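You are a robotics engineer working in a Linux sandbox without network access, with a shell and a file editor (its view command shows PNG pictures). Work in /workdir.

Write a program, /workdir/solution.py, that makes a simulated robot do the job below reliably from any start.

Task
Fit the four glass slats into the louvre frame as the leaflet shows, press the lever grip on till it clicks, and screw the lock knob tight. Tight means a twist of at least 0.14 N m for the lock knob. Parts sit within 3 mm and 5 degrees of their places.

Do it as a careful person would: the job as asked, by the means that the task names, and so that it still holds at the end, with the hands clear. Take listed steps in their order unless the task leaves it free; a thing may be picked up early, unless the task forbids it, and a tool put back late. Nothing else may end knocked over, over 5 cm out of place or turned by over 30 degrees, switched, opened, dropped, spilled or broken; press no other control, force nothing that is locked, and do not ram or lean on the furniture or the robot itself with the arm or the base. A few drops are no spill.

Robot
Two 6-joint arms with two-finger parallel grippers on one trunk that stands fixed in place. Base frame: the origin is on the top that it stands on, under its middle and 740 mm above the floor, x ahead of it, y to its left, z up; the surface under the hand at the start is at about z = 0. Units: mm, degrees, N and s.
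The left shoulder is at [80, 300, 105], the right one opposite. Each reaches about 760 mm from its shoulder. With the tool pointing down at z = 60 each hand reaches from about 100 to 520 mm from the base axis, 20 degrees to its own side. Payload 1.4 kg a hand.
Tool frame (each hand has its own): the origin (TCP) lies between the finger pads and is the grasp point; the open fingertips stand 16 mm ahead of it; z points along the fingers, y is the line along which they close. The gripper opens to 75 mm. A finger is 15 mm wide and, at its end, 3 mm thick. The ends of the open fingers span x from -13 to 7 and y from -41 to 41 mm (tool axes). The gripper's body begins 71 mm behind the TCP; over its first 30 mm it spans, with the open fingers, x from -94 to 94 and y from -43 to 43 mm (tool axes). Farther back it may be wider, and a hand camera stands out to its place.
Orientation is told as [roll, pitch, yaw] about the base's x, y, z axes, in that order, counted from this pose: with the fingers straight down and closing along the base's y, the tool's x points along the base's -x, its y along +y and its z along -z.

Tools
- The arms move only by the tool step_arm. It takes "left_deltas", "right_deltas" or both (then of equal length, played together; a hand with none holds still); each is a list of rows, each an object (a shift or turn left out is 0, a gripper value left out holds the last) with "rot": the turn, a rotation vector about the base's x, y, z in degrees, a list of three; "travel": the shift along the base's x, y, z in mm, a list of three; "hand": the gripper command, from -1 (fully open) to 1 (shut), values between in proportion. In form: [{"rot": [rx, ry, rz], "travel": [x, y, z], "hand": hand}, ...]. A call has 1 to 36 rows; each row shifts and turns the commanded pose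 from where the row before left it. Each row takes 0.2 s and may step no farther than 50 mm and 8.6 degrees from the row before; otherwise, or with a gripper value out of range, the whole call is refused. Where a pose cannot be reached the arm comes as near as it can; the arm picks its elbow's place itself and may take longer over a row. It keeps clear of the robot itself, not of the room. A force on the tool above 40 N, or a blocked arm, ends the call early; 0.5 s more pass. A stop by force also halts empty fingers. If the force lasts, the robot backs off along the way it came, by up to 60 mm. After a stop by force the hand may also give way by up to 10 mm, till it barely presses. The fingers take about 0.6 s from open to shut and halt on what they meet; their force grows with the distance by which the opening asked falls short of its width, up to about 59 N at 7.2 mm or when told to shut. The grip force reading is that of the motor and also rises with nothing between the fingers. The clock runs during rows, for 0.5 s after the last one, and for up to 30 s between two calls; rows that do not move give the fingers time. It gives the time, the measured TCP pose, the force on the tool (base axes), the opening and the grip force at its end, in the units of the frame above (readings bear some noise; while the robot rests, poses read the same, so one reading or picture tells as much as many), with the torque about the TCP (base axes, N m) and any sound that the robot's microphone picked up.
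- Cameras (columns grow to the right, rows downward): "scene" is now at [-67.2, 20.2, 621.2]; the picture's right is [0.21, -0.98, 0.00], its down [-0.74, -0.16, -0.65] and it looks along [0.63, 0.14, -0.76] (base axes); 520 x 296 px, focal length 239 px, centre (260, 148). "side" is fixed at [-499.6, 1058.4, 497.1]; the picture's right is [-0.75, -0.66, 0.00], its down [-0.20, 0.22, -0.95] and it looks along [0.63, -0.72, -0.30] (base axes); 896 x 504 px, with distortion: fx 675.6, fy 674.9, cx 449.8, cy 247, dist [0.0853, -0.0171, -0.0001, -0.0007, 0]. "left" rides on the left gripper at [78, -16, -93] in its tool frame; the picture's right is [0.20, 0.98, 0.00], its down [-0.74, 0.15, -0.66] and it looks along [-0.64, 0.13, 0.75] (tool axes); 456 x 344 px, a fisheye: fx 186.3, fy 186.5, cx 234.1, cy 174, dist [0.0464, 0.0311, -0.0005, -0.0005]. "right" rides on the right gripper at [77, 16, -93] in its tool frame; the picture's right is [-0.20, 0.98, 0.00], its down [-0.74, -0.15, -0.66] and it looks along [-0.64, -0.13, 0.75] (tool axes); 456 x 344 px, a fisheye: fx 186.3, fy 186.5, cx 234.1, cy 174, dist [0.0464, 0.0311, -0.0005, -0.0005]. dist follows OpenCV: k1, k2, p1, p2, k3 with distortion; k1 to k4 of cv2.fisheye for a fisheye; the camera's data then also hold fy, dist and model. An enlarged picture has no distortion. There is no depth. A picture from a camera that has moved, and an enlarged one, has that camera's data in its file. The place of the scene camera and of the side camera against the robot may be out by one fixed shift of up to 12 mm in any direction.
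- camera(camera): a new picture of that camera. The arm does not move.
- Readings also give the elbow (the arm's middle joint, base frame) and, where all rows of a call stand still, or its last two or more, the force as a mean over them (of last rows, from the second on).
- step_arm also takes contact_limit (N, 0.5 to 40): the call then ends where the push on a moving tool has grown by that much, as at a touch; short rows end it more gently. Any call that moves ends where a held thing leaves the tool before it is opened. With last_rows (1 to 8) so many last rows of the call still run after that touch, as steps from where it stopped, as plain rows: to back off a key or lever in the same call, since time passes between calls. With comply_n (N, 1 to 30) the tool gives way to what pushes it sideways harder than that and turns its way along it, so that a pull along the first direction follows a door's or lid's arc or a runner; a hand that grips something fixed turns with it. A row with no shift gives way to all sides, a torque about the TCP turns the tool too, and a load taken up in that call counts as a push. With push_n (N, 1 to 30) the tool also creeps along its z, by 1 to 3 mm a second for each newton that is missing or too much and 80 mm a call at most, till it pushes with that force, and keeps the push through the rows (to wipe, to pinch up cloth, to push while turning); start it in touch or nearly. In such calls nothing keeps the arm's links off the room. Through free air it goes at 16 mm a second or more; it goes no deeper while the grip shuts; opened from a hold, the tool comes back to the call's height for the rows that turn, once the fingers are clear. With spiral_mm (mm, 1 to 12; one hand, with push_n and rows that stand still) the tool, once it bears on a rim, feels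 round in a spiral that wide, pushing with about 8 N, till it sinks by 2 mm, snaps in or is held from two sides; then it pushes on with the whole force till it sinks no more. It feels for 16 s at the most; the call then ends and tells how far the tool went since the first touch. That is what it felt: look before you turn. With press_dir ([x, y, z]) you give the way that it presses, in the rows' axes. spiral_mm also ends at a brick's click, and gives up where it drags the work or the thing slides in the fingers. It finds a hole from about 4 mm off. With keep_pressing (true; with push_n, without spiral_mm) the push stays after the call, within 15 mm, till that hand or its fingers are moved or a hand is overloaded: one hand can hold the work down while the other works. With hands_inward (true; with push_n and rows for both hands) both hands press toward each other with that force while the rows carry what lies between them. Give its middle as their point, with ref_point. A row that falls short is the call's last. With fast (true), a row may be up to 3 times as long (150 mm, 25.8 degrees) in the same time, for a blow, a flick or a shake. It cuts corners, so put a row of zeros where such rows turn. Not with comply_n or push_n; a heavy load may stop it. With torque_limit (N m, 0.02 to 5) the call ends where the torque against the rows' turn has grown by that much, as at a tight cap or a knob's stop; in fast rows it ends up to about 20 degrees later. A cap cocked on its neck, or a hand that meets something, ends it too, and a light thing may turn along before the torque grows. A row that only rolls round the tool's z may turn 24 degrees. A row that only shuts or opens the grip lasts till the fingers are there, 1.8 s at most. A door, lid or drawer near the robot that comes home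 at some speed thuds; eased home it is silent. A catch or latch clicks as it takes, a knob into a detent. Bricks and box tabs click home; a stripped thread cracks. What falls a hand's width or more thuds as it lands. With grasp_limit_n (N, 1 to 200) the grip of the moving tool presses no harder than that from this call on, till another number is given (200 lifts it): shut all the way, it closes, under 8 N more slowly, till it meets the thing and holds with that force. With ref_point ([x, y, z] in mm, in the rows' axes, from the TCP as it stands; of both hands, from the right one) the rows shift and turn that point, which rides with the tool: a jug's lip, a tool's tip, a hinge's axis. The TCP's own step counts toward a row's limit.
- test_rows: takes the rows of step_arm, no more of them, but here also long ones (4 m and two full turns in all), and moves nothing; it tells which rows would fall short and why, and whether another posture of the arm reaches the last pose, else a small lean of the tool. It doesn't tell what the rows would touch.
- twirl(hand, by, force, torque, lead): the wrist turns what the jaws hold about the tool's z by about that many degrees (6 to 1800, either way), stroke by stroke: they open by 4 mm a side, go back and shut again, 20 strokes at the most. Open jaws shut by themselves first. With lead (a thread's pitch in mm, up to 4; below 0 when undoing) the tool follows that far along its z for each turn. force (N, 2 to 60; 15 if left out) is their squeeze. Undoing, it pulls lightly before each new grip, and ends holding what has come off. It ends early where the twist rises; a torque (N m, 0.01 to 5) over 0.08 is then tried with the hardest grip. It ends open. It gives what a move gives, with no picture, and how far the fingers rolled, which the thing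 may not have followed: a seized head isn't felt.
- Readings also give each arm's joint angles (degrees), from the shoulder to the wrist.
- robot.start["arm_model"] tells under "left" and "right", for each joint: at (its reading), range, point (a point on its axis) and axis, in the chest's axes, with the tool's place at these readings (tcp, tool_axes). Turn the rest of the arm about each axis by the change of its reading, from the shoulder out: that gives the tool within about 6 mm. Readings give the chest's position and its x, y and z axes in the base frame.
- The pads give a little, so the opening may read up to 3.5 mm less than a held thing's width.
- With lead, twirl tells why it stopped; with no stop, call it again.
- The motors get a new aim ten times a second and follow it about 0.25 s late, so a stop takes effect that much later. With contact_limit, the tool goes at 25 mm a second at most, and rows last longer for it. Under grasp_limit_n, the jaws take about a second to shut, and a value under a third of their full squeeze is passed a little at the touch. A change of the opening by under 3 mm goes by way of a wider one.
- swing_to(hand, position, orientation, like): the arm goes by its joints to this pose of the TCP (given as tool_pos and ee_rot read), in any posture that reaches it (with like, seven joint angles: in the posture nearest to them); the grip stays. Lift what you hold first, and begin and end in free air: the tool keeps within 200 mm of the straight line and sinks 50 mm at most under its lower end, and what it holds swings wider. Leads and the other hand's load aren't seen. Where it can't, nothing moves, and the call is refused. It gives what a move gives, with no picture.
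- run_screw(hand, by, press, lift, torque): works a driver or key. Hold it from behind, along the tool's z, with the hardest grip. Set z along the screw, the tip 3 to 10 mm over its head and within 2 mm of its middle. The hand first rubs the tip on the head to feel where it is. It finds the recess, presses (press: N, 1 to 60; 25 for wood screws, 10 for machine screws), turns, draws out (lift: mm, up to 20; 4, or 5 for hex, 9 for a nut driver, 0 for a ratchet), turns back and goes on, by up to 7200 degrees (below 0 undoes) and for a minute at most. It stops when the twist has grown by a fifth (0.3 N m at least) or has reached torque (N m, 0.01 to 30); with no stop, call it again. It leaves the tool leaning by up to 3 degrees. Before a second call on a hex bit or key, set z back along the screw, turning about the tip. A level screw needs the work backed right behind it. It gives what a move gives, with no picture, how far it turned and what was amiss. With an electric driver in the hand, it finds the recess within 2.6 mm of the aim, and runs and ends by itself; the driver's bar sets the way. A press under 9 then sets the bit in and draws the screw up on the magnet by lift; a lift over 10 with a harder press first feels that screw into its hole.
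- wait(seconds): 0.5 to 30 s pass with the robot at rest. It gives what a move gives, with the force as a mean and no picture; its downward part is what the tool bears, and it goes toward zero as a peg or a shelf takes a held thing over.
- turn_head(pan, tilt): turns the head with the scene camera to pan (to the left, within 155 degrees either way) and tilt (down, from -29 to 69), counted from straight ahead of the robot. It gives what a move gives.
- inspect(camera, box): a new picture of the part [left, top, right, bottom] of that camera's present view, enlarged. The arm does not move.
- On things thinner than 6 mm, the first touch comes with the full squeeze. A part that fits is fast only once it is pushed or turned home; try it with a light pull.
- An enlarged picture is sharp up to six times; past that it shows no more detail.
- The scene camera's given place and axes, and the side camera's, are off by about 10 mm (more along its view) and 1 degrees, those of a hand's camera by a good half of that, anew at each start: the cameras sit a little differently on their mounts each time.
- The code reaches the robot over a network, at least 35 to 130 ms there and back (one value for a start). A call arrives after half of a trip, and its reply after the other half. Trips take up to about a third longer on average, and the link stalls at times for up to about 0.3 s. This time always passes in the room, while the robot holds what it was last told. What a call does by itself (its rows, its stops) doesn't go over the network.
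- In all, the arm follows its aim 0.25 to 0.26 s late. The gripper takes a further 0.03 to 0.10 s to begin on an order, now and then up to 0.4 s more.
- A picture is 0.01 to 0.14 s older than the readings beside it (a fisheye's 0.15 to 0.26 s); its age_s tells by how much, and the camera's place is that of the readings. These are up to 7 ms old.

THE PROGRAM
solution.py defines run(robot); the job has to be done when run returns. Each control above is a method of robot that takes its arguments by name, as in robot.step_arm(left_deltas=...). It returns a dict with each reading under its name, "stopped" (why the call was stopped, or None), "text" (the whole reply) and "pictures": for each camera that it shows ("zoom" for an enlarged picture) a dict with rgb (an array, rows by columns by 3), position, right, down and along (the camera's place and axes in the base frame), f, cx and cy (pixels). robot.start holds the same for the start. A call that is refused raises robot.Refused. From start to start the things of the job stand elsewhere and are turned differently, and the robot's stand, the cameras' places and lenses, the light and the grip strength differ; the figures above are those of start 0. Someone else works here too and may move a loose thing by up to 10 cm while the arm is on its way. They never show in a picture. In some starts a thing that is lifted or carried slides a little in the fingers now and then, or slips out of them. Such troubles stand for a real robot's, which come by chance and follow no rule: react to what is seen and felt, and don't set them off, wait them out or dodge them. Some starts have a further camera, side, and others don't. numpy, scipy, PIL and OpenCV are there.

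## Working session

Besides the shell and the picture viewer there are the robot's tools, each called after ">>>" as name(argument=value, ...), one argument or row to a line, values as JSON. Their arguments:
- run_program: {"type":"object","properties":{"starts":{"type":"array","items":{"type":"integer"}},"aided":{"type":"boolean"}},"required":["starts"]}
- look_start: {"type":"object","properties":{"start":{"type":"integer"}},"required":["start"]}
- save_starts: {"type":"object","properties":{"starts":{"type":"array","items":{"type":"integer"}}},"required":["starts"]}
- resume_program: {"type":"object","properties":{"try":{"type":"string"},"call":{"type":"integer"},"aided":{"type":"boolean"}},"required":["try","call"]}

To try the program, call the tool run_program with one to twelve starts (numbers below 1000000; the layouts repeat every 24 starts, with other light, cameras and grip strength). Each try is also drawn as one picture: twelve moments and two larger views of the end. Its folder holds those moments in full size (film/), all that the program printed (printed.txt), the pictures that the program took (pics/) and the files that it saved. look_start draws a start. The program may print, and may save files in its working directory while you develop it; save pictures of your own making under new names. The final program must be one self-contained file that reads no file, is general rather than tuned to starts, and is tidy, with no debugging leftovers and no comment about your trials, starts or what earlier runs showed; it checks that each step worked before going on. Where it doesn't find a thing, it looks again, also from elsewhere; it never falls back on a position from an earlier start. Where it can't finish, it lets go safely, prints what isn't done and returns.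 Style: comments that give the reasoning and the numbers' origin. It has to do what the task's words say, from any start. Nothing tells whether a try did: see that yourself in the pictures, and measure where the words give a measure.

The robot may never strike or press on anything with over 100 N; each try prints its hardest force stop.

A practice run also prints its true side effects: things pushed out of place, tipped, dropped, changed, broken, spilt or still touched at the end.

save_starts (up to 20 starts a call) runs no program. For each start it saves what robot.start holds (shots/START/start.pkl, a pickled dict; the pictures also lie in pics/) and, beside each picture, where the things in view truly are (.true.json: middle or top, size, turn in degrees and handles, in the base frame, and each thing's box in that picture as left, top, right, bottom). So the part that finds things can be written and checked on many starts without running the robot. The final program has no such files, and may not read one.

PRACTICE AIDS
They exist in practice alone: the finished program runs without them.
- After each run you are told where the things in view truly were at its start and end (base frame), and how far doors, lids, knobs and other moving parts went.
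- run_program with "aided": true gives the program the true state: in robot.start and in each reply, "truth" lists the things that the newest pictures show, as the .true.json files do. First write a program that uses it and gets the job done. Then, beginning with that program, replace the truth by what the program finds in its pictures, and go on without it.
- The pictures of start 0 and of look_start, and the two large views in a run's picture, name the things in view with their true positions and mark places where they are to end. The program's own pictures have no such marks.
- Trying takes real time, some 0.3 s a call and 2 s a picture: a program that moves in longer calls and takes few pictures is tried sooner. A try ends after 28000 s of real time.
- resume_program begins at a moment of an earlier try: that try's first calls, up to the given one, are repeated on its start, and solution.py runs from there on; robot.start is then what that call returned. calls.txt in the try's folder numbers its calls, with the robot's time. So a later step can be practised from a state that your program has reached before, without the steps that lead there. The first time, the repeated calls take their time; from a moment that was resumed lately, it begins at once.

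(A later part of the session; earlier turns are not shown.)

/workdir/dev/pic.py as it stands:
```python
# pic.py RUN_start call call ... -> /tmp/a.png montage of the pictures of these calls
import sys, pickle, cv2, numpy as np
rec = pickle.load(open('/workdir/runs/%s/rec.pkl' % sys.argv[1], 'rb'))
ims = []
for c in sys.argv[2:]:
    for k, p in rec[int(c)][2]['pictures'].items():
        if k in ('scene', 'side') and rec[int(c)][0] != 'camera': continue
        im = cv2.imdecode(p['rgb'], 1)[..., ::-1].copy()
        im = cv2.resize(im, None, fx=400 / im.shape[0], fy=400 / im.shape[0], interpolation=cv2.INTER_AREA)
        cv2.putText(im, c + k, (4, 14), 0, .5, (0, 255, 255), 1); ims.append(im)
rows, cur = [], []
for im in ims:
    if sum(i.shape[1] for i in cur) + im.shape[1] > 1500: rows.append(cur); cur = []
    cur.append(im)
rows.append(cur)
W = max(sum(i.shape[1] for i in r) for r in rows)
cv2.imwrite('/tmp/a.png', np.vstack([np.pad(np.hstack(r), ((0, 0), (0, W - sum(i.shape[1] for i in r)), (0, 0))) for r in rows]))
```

>>> run_program(
  starts=[168,169,172,173,174,175,177,178,179,181,182],
  aided=true,
)

```text
start 168: the program ran to its end; ended at 445 s after 172 calls; force stops 0; side effects: none; picture: runs/031_start168/film.png
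truly, at the start (base frame, mm): glass slat middle [365.0, -60.0, 62.0], turned -90.0 degrees; glass slat middle [365.0, -103.0, 62.0], turned -90.0 degrees; glass slat middle [365.0, -146.0, 62.0], turned -90.0 degrees; glass slat middle [365.0, -189.0, 62.0], turned -90.0 degrees; lever grip middle [250.0, 520.0, 10.0], turned 179.0 degrees; lock knob middle [318.0, 512.0, 13.0], turned -46.0 degrees; louvre frame middle [365.0, 190.0, 68.0], turned -90.0 degrees; louvre work board middle [385.0, 140.0, 17.0], turned -90.0 degrees; louvre leaflet middle [679.0, 128.0, 133.0], turned -92.0 degrees; tambi press work board middle [425.0, 520.0, -235.0], turned 0.0 degrees
truly, at the end (base frame, mm): glass slat middle [365.0, 323.0, 72.0], turned -90.0 degrees; glass slat middle [364.0, 235.0, 72.0], turned -90.0 degrees; glass slat middle [366.0, 145.0, 72.0], turned -90.0 degrees; glass slat middle [365.0, -189.0, 62.0], turned -90.0 degrees; lever grip middle [250.0, 520.0, 10.0], turned 179.0 degrees; lock knob middle [318.0, 512.0, 13.0], turned -46.0 degrees; louvre frame middle [365.0, 190.0, 68.0], turned -90.0 degrees
Trouble: dropped on purpose
recovered

start 169: the program ran to its end; ended at 945 s after 339 calls; force stops 0; side effects: none; picture: runs/031_start169/film.png
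truly, at the start (base frame, mm): glass slat middle [365.0, -60.0, 62.0], turned -90.0 degrees; glass slat middle [365.0, -103.0, 62.0], turned -90.0 degrees; glass slat middle [365.0, -146.0, 62.0], turned -90.0 degrees; glass slat middle [365.0, -189.0, 62.0], turned -90.0 degrees; lever grip middle [381.0, 444.0, 32.0], turned -115.0 degrees; lock knob middle [437.0, 516.0, 13.0], turned -179.0 degrees; louvre frame middle [365.0, 190.0, 68.0], turned -90.0 degrees; louvre work board middle [385.0, 140.0, 17.0], turned -90.0 degrees
truly, at the end (base frame, mm): glass slat middle [406.0, 71.0, 74.0], turned 161.0 degrees; glass slat middle [364.0, 323.0, 72.0], turned -90.0 degrees; glass slat middle [365.0, 234.0, 72.0], turned -90.0 degrees; glass slat middle [365.0, 145.0, 72.0], turned -90.0 degrees; lever grip middle [381.0, 444.0, 32.0], turned -115.0 degrees; lock knob middle [437.0, 516.0, 13.0], turned -179.0 degrees; louvre frame middle [365.0, 190.0, 68.0], turned -90.0 degrees
Trouble: dropped on purpose
Trouble: no slat is in the rack, or lies where it can be picked up
Trouble: no slat is in the rack, or lies where it can be picked up
Trouble: the louvre frame is not in sight
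Trouble: no slat is in the rack, or lies where it can be picked up
Trouble: no slat is in the rack, or lies where it can be picked up
Trouble: the louvre frame is not in sight
Trouble: no slat is in the rack, or lies where it can be picked up
Trouble: no slat is in the rack, or lies where it can be picked up
FAILED

start 172: the program ran to its end; ended at 418 s after 176 calls; force stops 0; side effects: none; picture: runs/031_start172/film.png
truly, at the start (base frame, mm): glass slat middle [315.0, 40.0, 62.0], turned -90.0 degrees; glass slat middle [315.0, -3.0, 62.0], turned -90.0 degrees; glass slat middle [315.0, -46.0, 62.0], turned -90.0 degrees; glass slat middle [315.0, -89.0, 62.0], turned -90.0 degrees; lever grip middle [195.0, 564.0, 32.0], turned 35.0 degrees; lock knob middle [338.0, 521.0, 21.0], turned -21.0 degrees; louvre frame middle [315.0, 290.0, 68.0], turned -90.0 degrees; louvre work board middle [335.0, 240.0, 17.0], turned -90.0 degrees; louvre leaflet middle [625.0, 259.0, 133.0], turned -89.0 degrees
truly, at the end (base frame, mm): glass slat middle [315.0, 423.0, 72.0], turned -90.0 degrees; glass slat middle [315.0, -3.0, 62.0], turned -90.0 degrees; glass slat middle [315.0, -46.0, 62.0], turned -90.0 degrees; glass slat middle [315.0, -89.0, 62.0], turned -90.0 degrees; lever grip middle [195.0, 564.0, 32.0], turned 35.0 degrees; lock knob middle [338.0, 521.0, 21.0], turned -21.0 degrees; louvre frame middle [315.0, 290.0, 68.0], turned -90.0 degrees; louvre work board middle [335.0, 240.0, 17.0], turned -90.0 degrees
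Trouble: dropped on purpose
recovered

start 173: the program ran to its end; ended at 476 s after 195 calls; force stops 0; side effects: none; picture: runs/031_start173/film.png
truly, at the start (base frame, mm): glass slat middle [365.0, -160.0, 62.0], turned -90.0 degrees; glass slat middle [365.0, -203.0, 62.0], turned -90.0 degrees; glass slat middle [365.0, -246.0, 62.0], turned -90.0 degrees; glass slat middle [365.0, -290.0, 62.0], turned -90.0 degrees; lever grip middle [338.0, 415.0, 20.0], turned 159.0 degrees; lock knob middle [277.0, 427.0, 9.0], turned 122.0 degrees; louvre work board middle [385.0, 40.0, 17.0], turned -90.0 degrees; louvre frame middle [365.0, 90.0, 68.0], turned -90.0 degrees; louvre leaflet middle [675.0, 64.0, 133.0], turned -91.0 degrees
truly, at the end (base frame, mm): glass slat middle [363.0, 223.0, 72.0], turned -90.0 degrees; glass slat middle [366.0, 134.0, 72.0], turned -90.0 degrees; glass slat middle [364.0, 45.0, 72.0], turned -90.0 degrees; glass slat middle [366.0, -43.0, 72.0], turned -90.0 degrees; lever grip middle [338.0, 415.0, 20.0], turned 159.0 degrees; lock knob middle [277.0, 427.0, 9.0], turned 122.0 degrees
Trouble: dropped on purpose
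recovered

start 174: the program ran to its end; ended at 558 s after 240 calls; force stops 0; side effects: none; picture: runs/031_start174/film.png
truly, at the start (base frame, mm): glass slat middle [315.0, -110.0, 62.0], turned -90.0 degrees; glass slat middle [315.0, -153.0, 62.0], turned -90.0 degrees; glass slat middle [315.0, -196.0, 62.0], turned -90.0 degrees; glass slat middle [315.0, -239.0, 62.0], turned -90.0 degrees; lever grip middle [225.0, 477.0, 20.0], turned -4.0 degrees; lock knob middle [363.0, 493.0, 9.0], turned -56.0 degrees; louvre frame middle [315.0, 140.0, 68.0], turned -90.0 degrees; louvre leaflet middle [635.0, 117.0, 133.0], turned -90.0 degrees; louvre work board middle [335.0, 90.0, 17.0], turned -90.0 degrees
truly, at the end (base frame, mm): glass slat middle [314.0, 274.0, 72.0], turned -90.0 degrees; glass slat middle [315.0, -153.0, 62.0], turned -90.0 degrees; glass slat middle [315.0, -196.0, 62.0], turned -90.0 degrees; glass slat middle [315.0, -239.0, 62.0], turned -90.0 degrees; lever grip middle [225.0, 477.0, 20.0], turned -4.0 degrees; lock knob middle [363.0, 493.0, 9.0], turned -56.0 degrees; louvre frame middle [315.0, 140.0, 68.0], turned -90.0 degrees
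Trouble: dropped on purpose
recovered

start 175: the program ran to its end; ended at 345 s after 139 calls; force stops 0; side effects: none; picture: runs/031_start175/film.png
truly, at the start (base frame, mm): glass slat middle [315.0, -60.0, 62.0], turned -90.0 degrees; glass slat middle [315.0, -103.0, 62.0], turned -90.0 degrees; glass slat middle [315.0, -146.0, 62.0], turned -90.0 degrees; glass slat middle [315.0, -189.0, 62.0], turned -90.0 degrees; lever grip middle [398.0, 520.0, 10.0], turned -178.0 degrees; lock knob middle [424.0, 443.0, 21.0], turned -136.0 degrees; louvre frame middle [315.0, 190.0, 68.0], turned -90.0 degrees; louvre work board middle [335.0, 140.0, 17.0], turned -90.0 degrees; louvre leaflet middle [632.0, 114.0, 133.0], turned -90.0 degrees
truly, at the end (base frame, mm): glass slat middle [316.0, 324.0, 72.0], turned -90.0 degrees; glass slat middle [316.0, -103.0, 62.0], turned -90.0 degrees; glass slat middle [315.0, -146.0, 62.0], turned -90.0 degrees; glass slat middle [315.0, -189.0, 62.0], turned -90.0 degrees; lever grip middle [398.0, 520.0, 10.0], turned -179.0 degrees; lock knob middle [424.0, 443.0, 21.0], turned -136.0 degrees; louvre frame middle [315.0, 190.0, 68.0], turned -90.0 degrees
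Trouble: dropped on purpose
recovered

start 177: the program ran to its end; ended at 592 s after 258 calls; force stops 0; side effects: none; picture: runs/031_start177/film.png
truly, at the start (base frame, mm): glass slat middle [315.0, -10.0, 62.0], turned -90.0 degrees; glass slat middle [315.0, -53.0, 62.0], turned -90.0 degrees; glass slat middle [315.0, -96.0, 62.0], turned -90.0 degrees; glass slat middle [315.0, -139.0, 62.0], turned -90.0 degrees; lever grip middle [401.0, 575.0, 20.0], turned -35.0 degrees; lock knob middle [245.0, 525.0, 21.0], turned -103.0 degrees; louvre frame middle [315.0, 240.0, 68.0], turned -90.0 degrees; louvre work board middle [335.0, 190.0, 17.0], turned -90.0 degrees; louvre leaflet middle [626.0, 157.0, 133.0], turned -90.0 degrees
truly, at the end (base frame, mm): glass slat middle [315.0, 373.0, 72.0], turned -90.0 degrees; glass slat middle [314.0, 284.0, 72.0], turned -90.0 degrees; glass slat middle [315.0, -96.0, 62.0], turned -90.0 degrees; glass slat middle [315.0, -139.0, 62.0], turned -90.0 degrees; lever grip middle [401.0, 575.0, 20.0], turned -35.0 degrees; lock knob middle [245.0, 525.0, 21.0], turned -103.0 degrees; louvre frame middle [315.0, 240.0, 68.0], turned -90.0 degrees; louvre work board middle [335.0, 190.0, 17.0], turned -90.0 degrees
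Trouble: dropped on purpose
Trouble: the slat does not go in
recovered

start 178: the program ran to its end; ended at 289 s after 110 calls; force stops 0; side effects: none; picture: runs/031_start178/film.png
truly, at the start (base frame, mm): glass slat middle [365.0, 40.0, 62.0], turned -90.0 degrees; glass slat middle [365.0, -3.0, 62.0], turned -90.0 degrees; glass slat middle [365.0, -46.0, 62.0], turned -90.0 degrees; glass slat middle [365.0, -89.0, 62.0], turned -90.0 degrees; lever grip middle [276.0, 622.0, 20.0], turned -42.0 degrees; lock knob middle [363.0, 635.0, 9.0], turned 121.0 degrees; louvre frame middle [365.0, 290.0, 68.0], turned -90.0 degrees; louvre work board middle [385.0, 240.0, 17.0], turned -90.0 degrees; louvre leaflet middle [677.0, 210.0, 133.0], turned -92.0 degrees
truly, at the end (base frame, mm): glass slat middle [364.0, 423.0, 72.0], turned -90.0 degrees; glass slat middle [364.0, 335.0, 72.0], turned -90.0 degrees; glass slat middle [365.0, -46.0, 62.0], turned -90.0 degrees; glass slat middle [365.0, -89.0, 62.0], turned -90.0 degrees; lever grip middle [276.0, 622.0, 20.0], turned -42.0 degrees; lock knob middle [363.0, 635.0, 9.0], turned 121.0 degrees; louvre frame middle [365.0, 290.0, 68.0], turned -90.0 degrees; louvre work board middle [385.0, 240.0, 17.0], turned -90.0 degrees
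Trouble: dropped on purpose
recovered

start 179: the program ran to its end; ended at 2034 s after 755 calls; force stops 0; side effects: none; picture: runs/031_start179/film.png
truly, at the start (base frame, mm): glass slat middle [315.0, -160.0, 62.0], turned -90.0 degrees; glass slat middle [315.0, -203.0, 62.0], turned -90.0 degrees; glass slat middle [314.0, -246.0, 62.0], turned -90.0 degrees; glass slat middle [315.0, -291.0, 62.0], turned -90.0 degrees; lever grip middle [405.0, 418.0, 20.0], turned -179.0 degrees; lock knob middle [195.0, 355.0, 21.0], turned -49.0 degrees; louvre frame middle [315.0, 90.0, 68.0], turned -90.0 degrees; louvre work board middle [335.0, 40.0, 17.0], turned -90.0 degrees; louvre leaflet middle [615.0, 40.0, 133.0], turned -90.0 degrees
truly, at the end (base frame, mm): glass slat middle [315.0, 225.0, 72.0], turned -90.0 degrees; glass slat middle [316.0, 135.0, 72.0], turned -90.0 degrees; glass slat middle [324.0, -155.0, 48.0], turned -90.0 degrees; glass slat middle [316.0, 46.0, 72.0], turned -90.0 degrees; lever grip middle [405.0, 418.0, 20.0], turned -179.0 degrees; lock knob middle [195.0, 355.0, 21.0], turned -49.0 degrees
Trouble: dropped on purpose
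Trouble: no slat is in the rack, or lies where it can be picked up
Trouble: the fingers have not shut on the slat
Trouble: no slat is in the rack, or lies where it can be picked up
Trouble: the right hand stays 7 mm off its goal
Trouble: the right hand stays 8 mm off its goal
Trouble: the right hand stays 8 mm off its goal
Trouble: the right hand stays 7 mm off its goal
Trouble: the fingers have not shut on the slat
FAILED

start 181: the program ran to its end; ended at 482 s after 202 calls; force stops 0; side effects: none; picture: runs/031_start181/film.png
truly, at the start (base frame, mm): glass slat middle [365.0, -110.0, 62.0], turned -90.0 degrees; glass slat middle [365.0, -153.0, 62.0], turned -90.0 degrees; glass slat middle [365.0, -196.0, 62.0], turned -90.0 degrees; glass slat middle [365.0, -239.0, 62.0], turned -90.0 degrees; lever grip middle [375.0, 431.0, 32.0], turned 16.0 degrees; lock knob middle [427.0, 468.0, 9.0], turned 74.0 degrees; stove work board middle [425.0, -290.0, -239.0], turned 0.0 degrees; louvre frame middle [365.0, 140.0, 68.0], turned -90.0 degrees; louvre work board middle [385.0, 90.0, 17.0], turned -90.0 degrees
truly, at the end (base frame, mm): glass slat middle [364.0, 273.0, 72.0], turned -90.0 degrees; glass slat middle [366.0, 184.0, 72.0], turned -90.0 degrees; glass slat middle [366.0, 95.0, 72.0], turned -90.0 degrees; glass slat middle [347.0, -229.0, 37.0], turned 76.0 degrees; lever grip middle [375.0, 431.0, 32.0], turned 16.0 degrees; lock knob middle [427.0, 468.0, 9.0], turned 74.0 degrees
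Trouble: dropped on purpose
Trouble: the slat is not seen in the fingers
Trouble: the slat is not seen in the fingers
Trouble: the slat is not seen in the fingers
Trouble: the right arm has no clear way
Trouble: the slat is not seen in the fingers
Trouble: the slat is not seen in the fingers
Trouble: the right arm has no clear way
Trouble: the slat is not seen in the fingers
Trouble: the slat is not seen in the fingers
Trouble: the right arm has no clear way
Trouble: the slat is not seen in the fingers
Trouble: the slat is not seen in the fingers
Trouble: the right arm has no clear way
Trouble: the slat is not seen in the fingers
Trouble: the slat is not seen in the fingers
FAILED

start 182: the program ran to its end; ended at 793 s after 346 calls; force stops 0; side effects: none; picture: runs/031_start182/film.png
truly, at the start (base frame, mm): glass slat middle [365.0, -160.0, 62.0], turned -90.0 degrees; glass slat middle [365.0, -203.0, 62.0], turned -90.0 degrees; glass slat middle [365.0, -246.0, 62.0], turned -90.0 degrees; glass slat middle [365.0, -290.0, 62.0], turned -90.0 degrees; lever grip middle [325.0, 325.0, 32.0], turned -33.0 degrees; lock knob middle [428.0, 444.0, 9.0], turned -34.0 degrees; louvre frame middle [365.0, 90.0, 68.0], turned -90.0 degrees; louvre work board middle [385.0, 40.0, 17.0], turned -90.0 degrees; louvre leaflet middle [676.0, 38.0, 133.0], turned -90.0 degrees; stove work board middle [425.0, -340.0, -239.0], turned 0.0 degrees
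truly, at the end (base frame, mm): glass slat middle [363.0, 224.0, 72.0], turned -90.0 degrees; glass slat middle [365.0, 134.0, 72.0], turned -90.0 degrees; glass slat middle [364.0, 45.0, 72.0], turned -90.0 degrees; glass slat middle [365.0, -43.0, 72.0], turned -90.0 degrees; lever grip middle [325.0, 325.0, 32.0], turned -33.0 degrees; lock knob middle [428.0, 444.0, 9.0], turned -34.0 degrees
Trouble: dropped on purpose
Trouble: the slat does not go in
recovered
```

```bash
cd /workdir; for n in 168 169 172 173 174 175 177 178 179 181 182; do echo "== $n"; grep -h "fallen\|scoop\|TROUBLE\| frame " runs/031_start$n/log.txt | sed 's/  */ /g; s/\(\.[0-9]\)[0-9]* /\1 /g' | tail -n +3 | head -$([ $n = 179 ] && echo 16 || echo 8) | cut -c1-150; done
```

```text
== 168
111 275s f62 fallen -250 1272.8 [ 21.1 -209.5 61.1 ] [ 21.1 -207.6 58.93] [-0. 0.9 -0.37] 0.9 309 ERR [ 0.1 0.4 -0.1]
111 275s f62 scoop right [ 0. 0. 50.] 20 [-30. 0. 38.] 25.0 [ 0. -336.]
== 169
55 126s f30 fallen -250 1552.0 [ 41.6 -119.1 73.28] [ 40.5 -118.5 72.85] [-0.6 0.2 0.76] 0.9 292 ERR [-1.5 0.4 -2.2]
101 263s f49 fallen -250 1572.9 [ 40.6 -118.9 73.74] [ 40.7 -118.9 74.15] [ 0.6 -0.2 -0.77] 0.8 280 ERR [-1.2 0.1 -0.8]
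145 392s f67 fallen -250 1571.4 [ 40.3 -120.5 75.41] [ 40.4 -120.5 75.49] [ 0.6 -0.2 -0.77] 0.8 278 ERR [-0.6 -1.5 1.5]
214 583s f101 fallen -250 1510.0 [ 40.4 -120.8 75.44] [ 40.2 -120.2 74.22] [-0.6 0.2 0.77] 0.8 249 ERR [-0.7 -1.2 0.2]
214 583s f101 TROUBLE fit_slat Trouble('no slat is in the rack, or lies where it can be picked up')
234 640s f108 fallen -250 1531.7 [ 40.6 -119.9 74.56] [ 40.4 -119.5 73.67] [ 0.6 -0.2 -0.77] 0.9 271 ERR [-0.6 -0.5 -0.3]
234 640s f108 TROUBLE fit_slat Trouble('no slat is in the rack, or lies where it can be picked up')
241 661s f110 frame [390.4 374.7 -7.48] 0.36
== 172
59 137s f44 fallen -250 851.3 [ 40.8 -213.9 54.33] [ 40.0 -215.1 55.49] [ 0. 0.8 -0.52] 0.9 187 ERR [-3. -1.1 -0.5]
59 137s f44 scoop left [ 0. 0. 50.] 30 [-30. 0. 38.] 25.0 [ 0. -250.]
== 173
140 344s f72 fallen -250 316.2 [ 15.7 -292.2 81.15] [ 18.8 -293.2 73.67] [0.0 1. 0. ] 0.9 163 ERR [-0.2 -0.2 -0.3]
140 344s f72 scoop right [ 0. 0. 50.] 0 [-30. 0. 38.] 25.0 [ 0. -336.]
== 174
57 133s f37 fallen -250 1041.7 [ 25.8 -208.7 55.27] [ 25.3 -208.4 56.44] [ 0. 0.9 -0.41] 1.0 247 ERR [ 0.4 0.6 -2.6]
57 133s f37 scoop right [ 0. 0. 50.] 20 [-30. 0. 38.] 25.0 [ 0. -250.]
== 175
55 131s f36 fallen -250 461.8 [ 4.9 -265.0 80.88] [ 2.7 -273.6 77.26] [0. 0.8 0.46] 0.9 203 ERR [ 0.8 -0.7 0.3]
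55 131s f36 scoop right [ 0. 0. 50.] 0 [-30. 0. 38.] 25.0 [ 0. -250.]
== 177
84 199s f53 fallen -250 1106.9 [ 37.9 -212.3 56.11] [ 37.9 -213.6 56.98] [ 0. 0.8 -0.49] 0.9 278 ERR [-2.1 -0.6 -0. ]
84 199s f53 scoop left [ 0. 0. 50.] 20 [-30. 0. 38.] 25.0 [ 0. -250.]
202 452s f127 TROUBLE fit_slat Trouble('the slat does not go in')
220 494s f135 frame [316.8 139.6 -12.27] 0.45
220 494s f137 frame [316.8 139.6 -12.25] 0.45
220 494s f139 frame [316.9 139.9 -12.31] 0.44
220 494s f141 frame [312.7 243.0 -5.62] 0.83
== 178
81 197s f42 fallen -250 929.0 [ 0.9 -292.0 74.54] [ 0.9 -293.3 71.92] [-0. 1. -0.01] 0.9 134 ERR [-0. -0.3 -1.1]
== 179
169 450s f93 fallen -250 948.7 [ 35.3 -246.5 37.2 ] [ 35.4 -246.5 35.76] [ 0. -0.0 1. ] 0.8 151 ERR [ 1.4 -0.6 -1.2]
206 548s f108 fallen -250 1481.3 [ 34.9 -246.4 39.25] [ 35.7 -246.3 35.94] [ 0.0 -0. 1. ] 1.0 205 ERR [ 1.7 -0.4 -1.1]
224 601s f113 fallen -250 1487.2 [ 35.5 -247.7 39.5 ] [ 35.0 -247.8 36.79] [-0.0 -0.0 -1. ] 0.9 213 ERR [ 1. 0.2 -0.2]
242 654s f118 fallen -250 1483.8 [ 32.8 -249.1 39.89] [ 35.4 -249.5 37.18] [-0.0 0.0 -1. ] 0.9 205 ERR [ 1.4 -0.5 0.2]
261 711s f123 fallen -250 1497.2 [ 33.1 -250.0 40.11] [ 35.3 -250.9 37.33] [ 0.0 -0.0 1. ] 1.0 220 ERR [ 1.3 -1. 0.3]
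270 753s f124 TROUBLE fit_slat Trouble('no slat is in the rack, or lies where it can be picked up')
282 774s f128 fallen -250 1487.9 [ 34.3 -251.3 40.33] [ 35.3 -251.3 36.78] [ 0.0 -0. 1. ] 1.0 243 ERR [ 1.3 -0.3 -0.2]
300 828s f133 fallen -250 1497.9 [ 35.1 -251.9 40.44] [ 35.5 -251.7 36.53] [ 0.0 -0. 1. ] 1.0 243 ERR [ 1.6 0.3 -0.5]
318 881s f138 fallen -250 1469.6 [ 35.5 -252.3 40.11] [ 35.9 -252.4 36.12] [0.0 0. 1. ] 1.0 238 ERR [ 2. 0.6 -0.9]
318 881s f138 scoop right [ 0. 0. 50.] 60 [-30. 0. 38.] 35.0 [ 0. -250.]
334 932s f140 TROUBLE fit_slat Trouble('the fingers have not shut on the slat')
341 949s f142 frame [316.8 109.1 4.23] 0.91
361 990s f154 fallen -250 1471.9 [ 33.9 -248.8 40.54] [ 34.1 -249.0 37.23] [0. 0.0 1. ] 0.9 212 ERR [ 0.2 -0. 0.2]
380 1047s f161 fallen -250 1480.1 [ 33.6 -250.4 41.21] [ 35.1 -250.6 37.42] [-0.0 0.0 -1. ] 0.9 228 ERR [ 1.1 -0.7 0.4]
399 1103s f166 fallen -250 1493.5 [ 34.2 -251.2 40.94] [ 35.3 -251.0 36.73] [ 0.0 -0.0 1. ] 0.9 238 ERR [ 1.4 -0.1 -0.3]
418 1159s f171 fallen -250 1486.3 [ 34.5 -251.7 40.39] [ 35.5 -252.0 36.5 ] [ 0.0 -0. 1. ] 1.0 240 ERR [ 1.5 -0. -0.5]
== 181
149 365s f101 fallen -250 565.6 [ 19.5 -405.3 26.79] [ 18.5 -405.9 24.98] [ 0. -0.4 0.87] 0.9 143 ERR [ 1.6 -0.9 -2. ]
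149 365s f101 scoop right [ 0. 0. 50.] 20 [-30. 0. 38.] 25.0 [ 0. -379.]
165 403s f113 TROUBLE fit_slat Trouble('the slat is not seen in the fingers')
168 412s f123 TROUBLE recover Trouble('the slat is not seen in the fingers')
171 417s f133 TROUBLE recover Trouble('the slat is not seen in the fingers')
171 417s f133 TROUBLE fit_slat Trouble('the right arm has no clear way')
174 422s f143 TROUBLE recover Trouble('the slat is not seen in the fingers')
177 428s f153 TROUBLE recover Trouble('the slat is not seen in the fingers')
== 182
144 362s f75 fallen -250 462.8 [ 14.5 -351.6 61.16] [ 12.0 -350.3 61.46] [ 0.0 1. -0. ] 0.9 144 ERR [ 1. -0.3 -0.5]
144 362s f75 scoop right [ 0. 0. 50.] 0 [-30. 0. 38.] 25.0 [ 0. -336.]
263 592s f207 TROUBLE fit_slat Trouble('the slat does not go in')
305 682s f235 frame [368.3 85.2 2.39] 0.83
```

```bash
cd /workdir; f() { awk -v a=$2 -v b=$3 '$1>=a && $1<=b' runs/031_start$1/log.txt | grep -v "$4" | sed 's/  */ /g; s/\(\.[0-9]\)[0-9]*\([] ]\)/\1\2/g; s/\[ /[/g' | cut -c1-${5:-150}; }; f 179 207 217 xx; echo; f 181 150 165 "look" | head -24; echo; f 182 145 180 "look" | head -50
```

```text
209 560s f108 creep [32.9 -246.3 79.2 ] [0.9 -1.6 0.8] [-0.1 -0.1 -0.0 0.0 0.2 -0.1] [-0.4 0.9 0.3]
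210 560s f109 look right [-0.5 1.5 1.3 -0.1 -0.1 0.2] 0.8 139 [0.3 0.5 0.5 0.1 0.1 0.1]
211 564s f109 creep [32.9 -246.3 54.2 ] [-0.1 -0.9 2.9] [0.1 -0.6 0. 0.2 0.5 0.0] [-0.5 0.1 1.6]
212 567s f109 creep [32.9 -246.3 51.2 ] [0.0 -1.6 5.5] [0.0 -0.6 -0.6 1.0 0.5 -0.1] [-1.7 -0.8 1.5]
214 582s f109 creep [32.9 -363. 51.2 ] [1.8 16.0 1.5] [1. -0.0 -0.2 -0.5 -3.4 1.2] [-0.3 3.7 0.4]
215 585s f109 creep [32.9 -363. 96.2 ] [3.4 1.1 -2.3] [0.2 0.7 -0.2 -0.6 0.0 0.1] [0.6 -0.1 -1.4]

152 379s f101 creep [-10.8 -336.7 94.9] [-0.7 0.5 -0.9 ] [0.0 0.0 0.0 0.0 -0.2 0.2 ] [0.2 -0.7 0. ]
154 383s f102 creep [-10.9 -354.2 74.4] [-1.2 0.5 -2.9 ] [0.0 0.1 0.4 -0.4 -0.3 -0.1 ] [0.7 0.1 0.1]
156 386s f103 creep [-10.9 -355.5 72.9] [-0.1 0.3 -0.6] [-0.0 0. 0.0 -0.1 -0.2 -0.2] [-0.1 1.6 0.2]
157 389s f103 creep [-11.0 -365.9 60.7] [-0.2 0.6 -0.4] [0.0 0.1 -0.0 0.0 -0.1 -0.0] [-0.5 0. -0.2]
158 391s f103 creep [-11.1 -370.4 62.6] [-0.4 1.1 -0.8] [0.1 -0.0 0.1 -0.1 -0.1 -0.0] [0.8 1.6 0.4]
159 393s f103 creep [-11.1 -375.2 64.3] [-0.2 2.5 -3.7] [0.3 0.5 0.1 -0.4 -0.2 0.3] [0.3 2.3 -0.4]
160 395s f103 creep [-11.1 -380.5 65.6] [-0.5 1.8 -3.9] [0.2 0.2 0.4 -0.7 -0.3 0.1] [-0.8 1. -1.3]
161 397s f103 creep [-11.1 -386.1 66.6] [-0.3 2.1 -3.8] [0.2 0.4 0.2 -0.5 -0.4 -0.0] [-0.1 0. -0.7]
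162 399s f103 creep [-11.2 -392.1 67.3] [-0.4 3.1 -3.9] [0.3 0.5 0.0 -0.3 -0.4 0.4] [-0.6 0.8 -1.3]
163 400s f103 width 4.9 52.00
164 403s f103 creep [-11.2 -392.1 97.3] [2.4 0.1 -2.8] [0.0 0.4 0.4 -1.2 0.6 -0.2] [1.1 0.6 -2.4]
165 403s f105 slat [0.0 -0.0 -0.0 -0.0 0. -0.1] 0.0 4 0.0 [21.4 -409.9 58.6] ERR [1.4 20.1 9.6]
165 403s f106 slat [-12.9 1.3 11.8 0.9 -1.8 1.8] 0.2 28 0.0 [8.6 -401.3 67.1] ERR [-11.4 28.7 18.1]
165 403s f107 slat [0.9 -0.3 -5.6 -0.0 -0.6 0.0] 0.0 2 0.0 [22.3 -413.5 54.3] ERR [2.3 16.4 5.4]
165 403s f108 slat [-11.9 1.6 14.7 0.8 -4.1 2.2] 0.2 30 0.0 [9.5 -399.3 69.1] ERR [-10.4 30.7 20.2]
165 403s f109 slat [-1.0 -0.7 -13.7 0.1 0.7 0.0] 0.0 5 0.0 [20.2 -418.7 48.1] ERR [0.2 11.2 -0.8]
165 403s f110 slat [-14.1 0.0 -1.7 0.2 10.0 0.6] 0.0 10 0.0 [7.2 -410.5 57.0] ERR [-12.8 19.5 8. ]
165 403s f111 slat [5.6 0.2 1.4 0.2 -10.9 0.6] 0.0 1 0.0 [27.0 -408.9 59.7 ] ERR [7.1 21. 10.7]
165 403s f112 slat [-27.7 -0.9 -12.6 -0.3 27.1 -0.1] 0.1 11 0.0 [-6.4 -417.6 48.8] ERR [-26.4 12.3 -0.1]
165 403s f113 slat [15.2 1.2 15.3 0.5 -29.0 1.9 ] 0.0 2 0.0 [36.7 -399.8 70.2] ERR [16.8 30.1 21.2]
165 403s f113 TROUBLE fit_slat Trouble('the slat is not seen in the fingers')

147 374s f75 creep [-17.1 -359.9 162.7] [-0.9 -0.5 -0.7] [0.0 0.0 0.1 0.1 0.2 -0.1] [0. -0.4 -0.1]
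149 378s f76 creep [-17.4 -359.9 135.7] [-0.3 -1.0 0.5] [-0.0 0.2 -0.4 0.5 0.2 -0.1] [0. -0.1 0.1]
151 381s f77 creep [-17.4 -359.9 133.7] [-0.8 -0.7 0.7] [0.0 -0.0 -0.1 0.3 0.2 -0.0] [0.6 -0.4 0.9]
152 384s f77 creep [-17.4 -359.9 133.7] [-0.0 -0.6 -0.4] [-0.0 0.0 -0.0 0.0 0.0 -0.1 ] [0.3 0.5 -0.1]
153 387s f77 creep [-17.5 -359.9 117.7] [-0.6 -0.2 1.4] [0.0 -0.0 -0.3 0.5 0.1 0.0] [-0.1 -0.7 1.3]
154 389s f77 creep [-17.5 -357.9 114.1] [-0.4 -0.4 0.6] [-0. 0.0 -0.2 0.3 0.0 -0.2] [0.6 0.5 0.6]
155 391s f77 creep [-17.6 -355.9 110.5] [-0.2 -0.5 0.3] [-0.0 0.1 -0.2 0.3 0.0 -0.2] [0.5 -0.2 -1. ]
156 392s f77 creep [-17.6 -353.9 106.9] [-0.3 -0.1 -0.1] [0.0 0.1 -0.1 0.2 0.1 -0.0] [0.8 0.6 -0.2]
157 394s f77 creep [-17.6 -351.9 103.3] [-0.3 -0.5 0.8] [-0.0 0.0 -0.2 0.3 0.0 -0.1] [-0.7 -1. 0.7]
158 396s f77 creep [-17.6 -349.9 99.7] [-0.3 -0.6 1.2] [-0.1 -0.1 -0.1 0.2 -0.0 -0.2] [-1.4 0.2 0. ]
159 397s f77 width 4.8 59.40
160 400s f77 creep [-17.6 -349.9 129.7] [3.6 -0.0 -0.9] [-0.2 0.3 0.0 -0.9 -0.1 -0.0] [-0.2 0.7 -3. ]
161 400s f79 slat [-0.6 -0.2 2.2 -0.1 -0.8 0.2] 0.9 116 1.0 [15.3 -349.8 90.7] ERR [0.4 0.1 0.8]
163 405s f79 creep [-29.1 -336.4 133.6] [0.8 0.1 0.8] [0.0 0.1 -0.3 0.1 0.0 -0.0] [0.5 -1. -2.4]
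164 405s f81 slat [-2.3 0.7 -0.8 1.0 1.5 -0.2] 0.9 111 1.0 [-1.2 -335.6 95.8] ERR [-1.3 0.4 -0.1]
164 405s f81 off [-2.5 1.6 2.3] [-2.5 0.9 -2.5]
165 408s f81 creep [-27.7 -336.5 128.7] [0.0 -0.3 0.4] [-0.1 0.1 -0.2 0.2 -0.2 -0.0] [-0.1 0.7 -2.1]
166 408s f83 slat [-1.4 0.1 -0.4 0.1 0.8 -0.3] 0.9 110 1.0 [-1.9 -335.6 90.8 ] ERR [-2.9 0.3 -0.2]
166 408s f83 off [-2.8 1.1 1.6] [-2.8 0.2 -2. ]
167 412s f83 creep [-26.8 -336.7 128.8 ] [0.0 0.5 0.4] [-0.0 0.0 -0.1 0.1 -0.2 -0.0] [-0.8 -0.7 -3. ]
168 412s f85 slat [-1.1 0.1 -0.2 0.1 0.2 -0.2] 0.8 104 1.0 [-0.9 -335.4 91.4] ERR [-3.9 1.5 -0.6]
168 412s f86 slat [-1.4 0.2 0.1 0.1 0.1 -0.2] 0.8 103 1.0 [-1.2 -335.4 91.8] ERR [-4.2 1.6 -0.2]
168 412s f87 slat [-1.2 0.1 -0.1 0.1 0.2 -0.2] 0.8 101 1.0 [-1.0 -335.4 91.4] ERR [-4. 1.5 -0.5]
168 412s f88 slat [-1.6 0.3 0.4 0.0 0.1 -0.2] 0.8 104 1.0 [-1.4 -335.3 92.0] ERR [-4.4 1.7 0.1]
168 412s f89 slat [-1.1 0.1 -0.6 0.2 0.3 -0.2] 0.8 100 1.0 [-0.8 -335.5 91.0] ERR [-3.9 1.4 -1. ]
168 412s f90 slat [-1.4 0.1 -0.4 0.1 0.5 -0.3 ] 0.8 103 1.0 [-1.2 -335.5 91.2 ] ERR [-4.3 1.5 -0.8]
168 412s f91 slat [-1.3 0.2 0.1 0.1 0.1 -0.2] 0.8 104 1.0 [-1.1 -335.4 91.8 ] ERR [-4.1 1.6 -0.2]
168 412s f92 slat [-8.4 -0.0 -5.8 0.0 15.5 0.1] 0.4 48 0.9 [-8.1 -335.6 85.8 ] ERR [-11.2 1.3 -6.2]
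168 412s f93 slat [-0.7 0.2 0.6 0.2 -0.6 -0.1 ] 0.7 96 1.0 [-0.5 -335.4 92.3 ] ERR [-3.5 1.6 0.3]
168 412s f93 off [-1.1 1.1 0.9] [-1.1 0.5 -0.0]
169 416s f93 creep [-25.9 -336.9 111.9] [1.6 -0.0 13.6] [-0.1 -1.1 -1.8 1.4 -0.1 -0.1] [-1.4 0.3 5.2]
170 418s f93 bear [-0. -0. -5.] (0, 0, 0) [-24.4 -337.0 125.4] 12.4 [0.4 0.1 2.8] [0. 0.3 0.0]
171 418s f95 slat [-4.3 -0.2 -3.1 -0.4 2.2 0.1 ] 0.8 101 1.0 [-1.4 -335.3 85.6] ERR [-3.5 0.7 0.6]
171 418s f96 slat [-0.5 -1.1 -2.5 -1.5 0.7 0.7] 0.8 104 1.0 [2.2 -336.2 86.2] ERR [0.2 -0.2 1.3]
171 418s f97 slat [-4.6 -0.2 -3.5 -0.4 2.6 0.0] 0.8 103 1.0 [-1.8 -335.3 85.2] ERR [-3.8 0.6 0.2]
171 418s f98 slat [-4.9 -0.1 -3.1 -0.4 2.5 -0. ] 0.8 103 1.0 [-2.0 -335.2 85.6] ERR [-4.1 0.7 0.6]
171 418s f99 slat [-4.4 -0.3 -3.8 -0.3 2.7 0.0] 0.8 102 1.0 [-1.6 -335.4 84.9] ERR [-3.6 0.6 -0.1]
171 418s f100 slat [-4.7 -0.2 -3.6 -0.4 2.7 0.0] 0.8 102 1.0 [-1.8 -335.3 85.1 ] ERR [-3.9 0.6 0.1]
171 418s f101 slat [-4.6 -0.2 -3.3 -0.4 2.5 0.0] 0.8 100 1.0 [-1.8 -335.3 85.3] ERR [-3.8 0.6 0.4]
171 418s f102 slat [-5.5 -0.0 1.8 0.3 5.1 -0.1] 0.6 82 0.9 [-2.8 -335.2 90.5] ERR [-4.8 0.8 5.5]
171 418s f103 slat [-3.5 -0.2 7.0 -0.0 -9.1 0.2] 0.6 71 1.0 [-0.9 -335.3 95.8] ERR [-2.9 0.6 10.8]
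172 420s f103 creep [-23.2 -336.9 136.1] [1.4 0.5 -1.8] [-0.0 0.4 0.0 -0.4 -0.2 -0.0] [0.3 0.1 -3. ]
173 423s f103 creep [-23.2 -336.9 136.1] [0.7 0.4 -0.8] [-0. 0.1 0.0 -0.2 -0.1 -0.0] [0.4 -0.1 -2.3]
174 423s f105 slat [-1.7 0.4 -0.3 0.3 0.5 -0.3 ] 0.8 104 1.0 [-1.7 -335.5 93.8] ERR [-5.7 1.4 0.8]
174 423s f106 slat [-2.3 0.5 -0.0 0.3 0.5 -0.3] 0.8 104 1.0 [-2.3 -335.4 94.2] ERR [-6.3 1.5 1.2]
174 423s f107 slat [-2.1 0.4 -0.2 0.3 0.5 -0.3] 0.8 107 1.0 [-2.1 -335.5 93.9] ERR [-6.1 1.5 1. ]
174 423s f108 slat [-2.5 0.5 0.1 0.3 0.5 -0.4 ] 0.8 104 1.0 [-2.4 -335.4 94.3] ERR [-6.5 1.6 1.4]
174 423s f109 slat [4. -0.9 0.1 -1.0 -1.7 0.6] 0.7 94 1.0 [4.0 -336.9 94.3] ERR [0. 0.1 1.3]
174 423s f110 slat [-2.4 0.4 -0.4 0.4 0.8 -0.4] 0.8 106 1.0 [-2.3 -335.5 93.7] ERR [-6.4 1.5 0.7]
174 423s f111 slat [-2.1 0.5 -0.0 0.3 0.4 -0.3] 0.8 106 1.0 [-2.0 -335.4 94.1] ERR [-6.1 1.5 1.2]
```

```bash
cd /workdir; python3 dev/pic.py 031_start182 174; cp /tmp/a.png /tmp/a1.png; python3 dev/pic.py 031_start181 165; cp /tmp/a.png /tmp/a2.png;  grep " off " runs/031_start177/log.txt | sed -n 4p | cut -c1-40; python3 dev/pic.py 031_start177 $(grep " off " runs/031_start177/log.txt | sed -n 4p | cut -d' ' -f1); python3 -c "
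import cv2,numpy as np
cv2.imwrite('/tmp/a.png',np.hstack([cv2.imread(f) for f in('/tmp/a1.png','/tmp/a2.png','/tmp/a.png')]))"; awk '$1>=100 && $1<=125' runs/031_start177/log.txt | grep -v look | awk '!(($1 $4) in s){s[$1 $4];print}' | sed 's/  */ /g; s/\(\.[0-9]\)[0-9]*\([] ]\)/\1\2/g; s/\[ /[/g' | cut -c1-130 | head -28
```

```text
111 272s f61 off [-0.04  0.2   0.23] [-0
100 252s f55 creep [8. -212.6 104.8 ] [-0.9 4.8 0.1] [-0.0 -0.2 0.0 0.9 0.8 -0.0] [-0.8 1.8 0.2]
101 254s f55 creep [7.9 -218.0 102.7] [-1.3 3.6 0.4] [0.0 -0.0 -0.2 1.1 0.5 -0.0] [-0.2 1.7 -0.5]
102 256s f55 creep [7.9 -223.4 100.3 ] [-1.9 4.1 2.4] [0.1 -0.5 -0.1 1.2 0.8 -0.0] [-1.3 1.9 0.7]
103 257s f55 width 4.6 54.40
104 260s f55 creep [7.9 -223.4 130.3 ] [0.7 -0.3 -2.0] [0.1 0.1 0.2 -0.3 0.5 0.1] [0.4 0.2 -2.6]
105 260s f57 slat [2.3 -0.6 -2.1 -0.0 -0.3 -0.2] 0.9 108 1.0 [41.5 -230.9 83.3] ERR [1.6 0. -0.7]
107 266s f57 creep [-33.6 -250.2 140.7] [-0.4 -1.3 1.5 ] [0.0 0.0 -0.4 0.2 -0.1 0.0] [-0.7 0.9 -2.2]
108 266s f59 slat [0.1 0.0 0.3 0.0 -0.1 0. ] 0.9 108 0.9 [0.0 -251.9 97.7] ERR [1. 0.1 -0.2]
108 266s f59 off [0.2 -2.1 1.4] [0.2 -2.1 2.1]
109 269s f59 creep [-33.6 -250.2 135.5 ] [0.2 -1.4 0.7] [0.1 0.2 -0.4 0.1 0.1 0.1] [0.9 -1.7 -2. ]
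110 272s f59 creep [-33.6 -250.2 135.5 ] [0.2 0.1 0.2] [-0.0 -0. -0.0 0.0 -0.0 -0.1] [0.9 0.6 -2.6]
111 272s f61 slat [-0.3 -0.2 -0.3 -0.1 0.3 -0.0] 0.9 102 1.0 [0.2 -249.8 90.6] ERR [1.2 -0.8 -1.3]
111 272s f61 off [-0.0 0.2 0.2] [-0.0 -0.0 -0.8]
112 275s f61 creep [-33.6 -250.1 118.7 ] [0.5 -0.8 9.0] [-0.1 -0.7 -0.9 0.5 -0.2 -0.3] [1.5 -1.9 4. ]
113 278s f61 bear [-0. -0. -5.] (0, 0, 0) [-33.3 -250.8 127.2] 57.8 [-0.2 0.6 1.1] [-0.0 0.2 0.0]
114 278s f63 slat [0.3 0.0 0.3 0.0 -0.3 -0.0] 0.9 91 0.9 [1.4 -251.6 83.4] ERR [1.4 -0.6 -0.5]
115 280s f63 creep [-33.7 -250.1 140.5] [0.9 -2.8 2.5] [0.1 -0.0 -0.4 -0.3 0.0 0.1 ] [0.7 0.9 -2.6]
116 283s f63 creep [-33.7 -250.1 140.5] [1.3 -0.1 1.5] [-0.1 0.0 -0.3 0.0 0.0 -0.0] [0.1 -0.6 -2. ]
117 283s f65 slat [-2.7 -0.7 -0.9 -0.7 1.4 0.2] 0.9 109 1.0 [-2.9 -251.7 96.0] ERR [-0.9 -0.8 -1.9]
117 283s f65 off [-4.0 -2.7 2.3] [-4.1 -2.3 -2.1]
118 286s f65 creep [-32.0 -249.8 135.7] [-0.3 -0.9 0.4] [-0.0 0.0 -0.2 0.0 -0.3 0.0] [-0.2 -0.7 -2.3]
119 289s f65 creep [-32.0 -249.8 135.7] [0.1 -0.8 -0.2] [0.0 0.0 -0.0 -0.1 -0.0 -0.0] [-0.3 0.8 -3. ]
120 289s f67 slat [2.1 0.5 1.2 0.7 -1.2 -0.2] 0.9 112 0.9 [2.9 -249.7 91.8] ERR [0.9 -0.7 -1.2]
120 289s f67 off [4.0 1.3 -1.2] [3.9 0.4 2.9]
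121 292s f67 creep [-33.2 -249.9 135.2] [1.7 -0.4 -0.6] [0.0 0.2 -0.1 -0.1 0.4 -0.0] [-0.1 -0.2 -3. ]
122 296s f67 creep [-33.2 -249.9 135.2] [0.0 -0.7 1.1] [0.0 0.0 -0.3 0.1 0.0 -0.0] [0.7 -1.2 -1.7]
123 296s f69 slat [-2.0 -0.7 -0.7 -0.7 1.0 0.1] 0.9 109 1.0 [-1.5 -251.3 91.3] ERR [-1.6 -1.4 -1.6]
123 296s f69 off [-2.3 -2.3 1.9] [-2.3 -1.8 -1.1]
```

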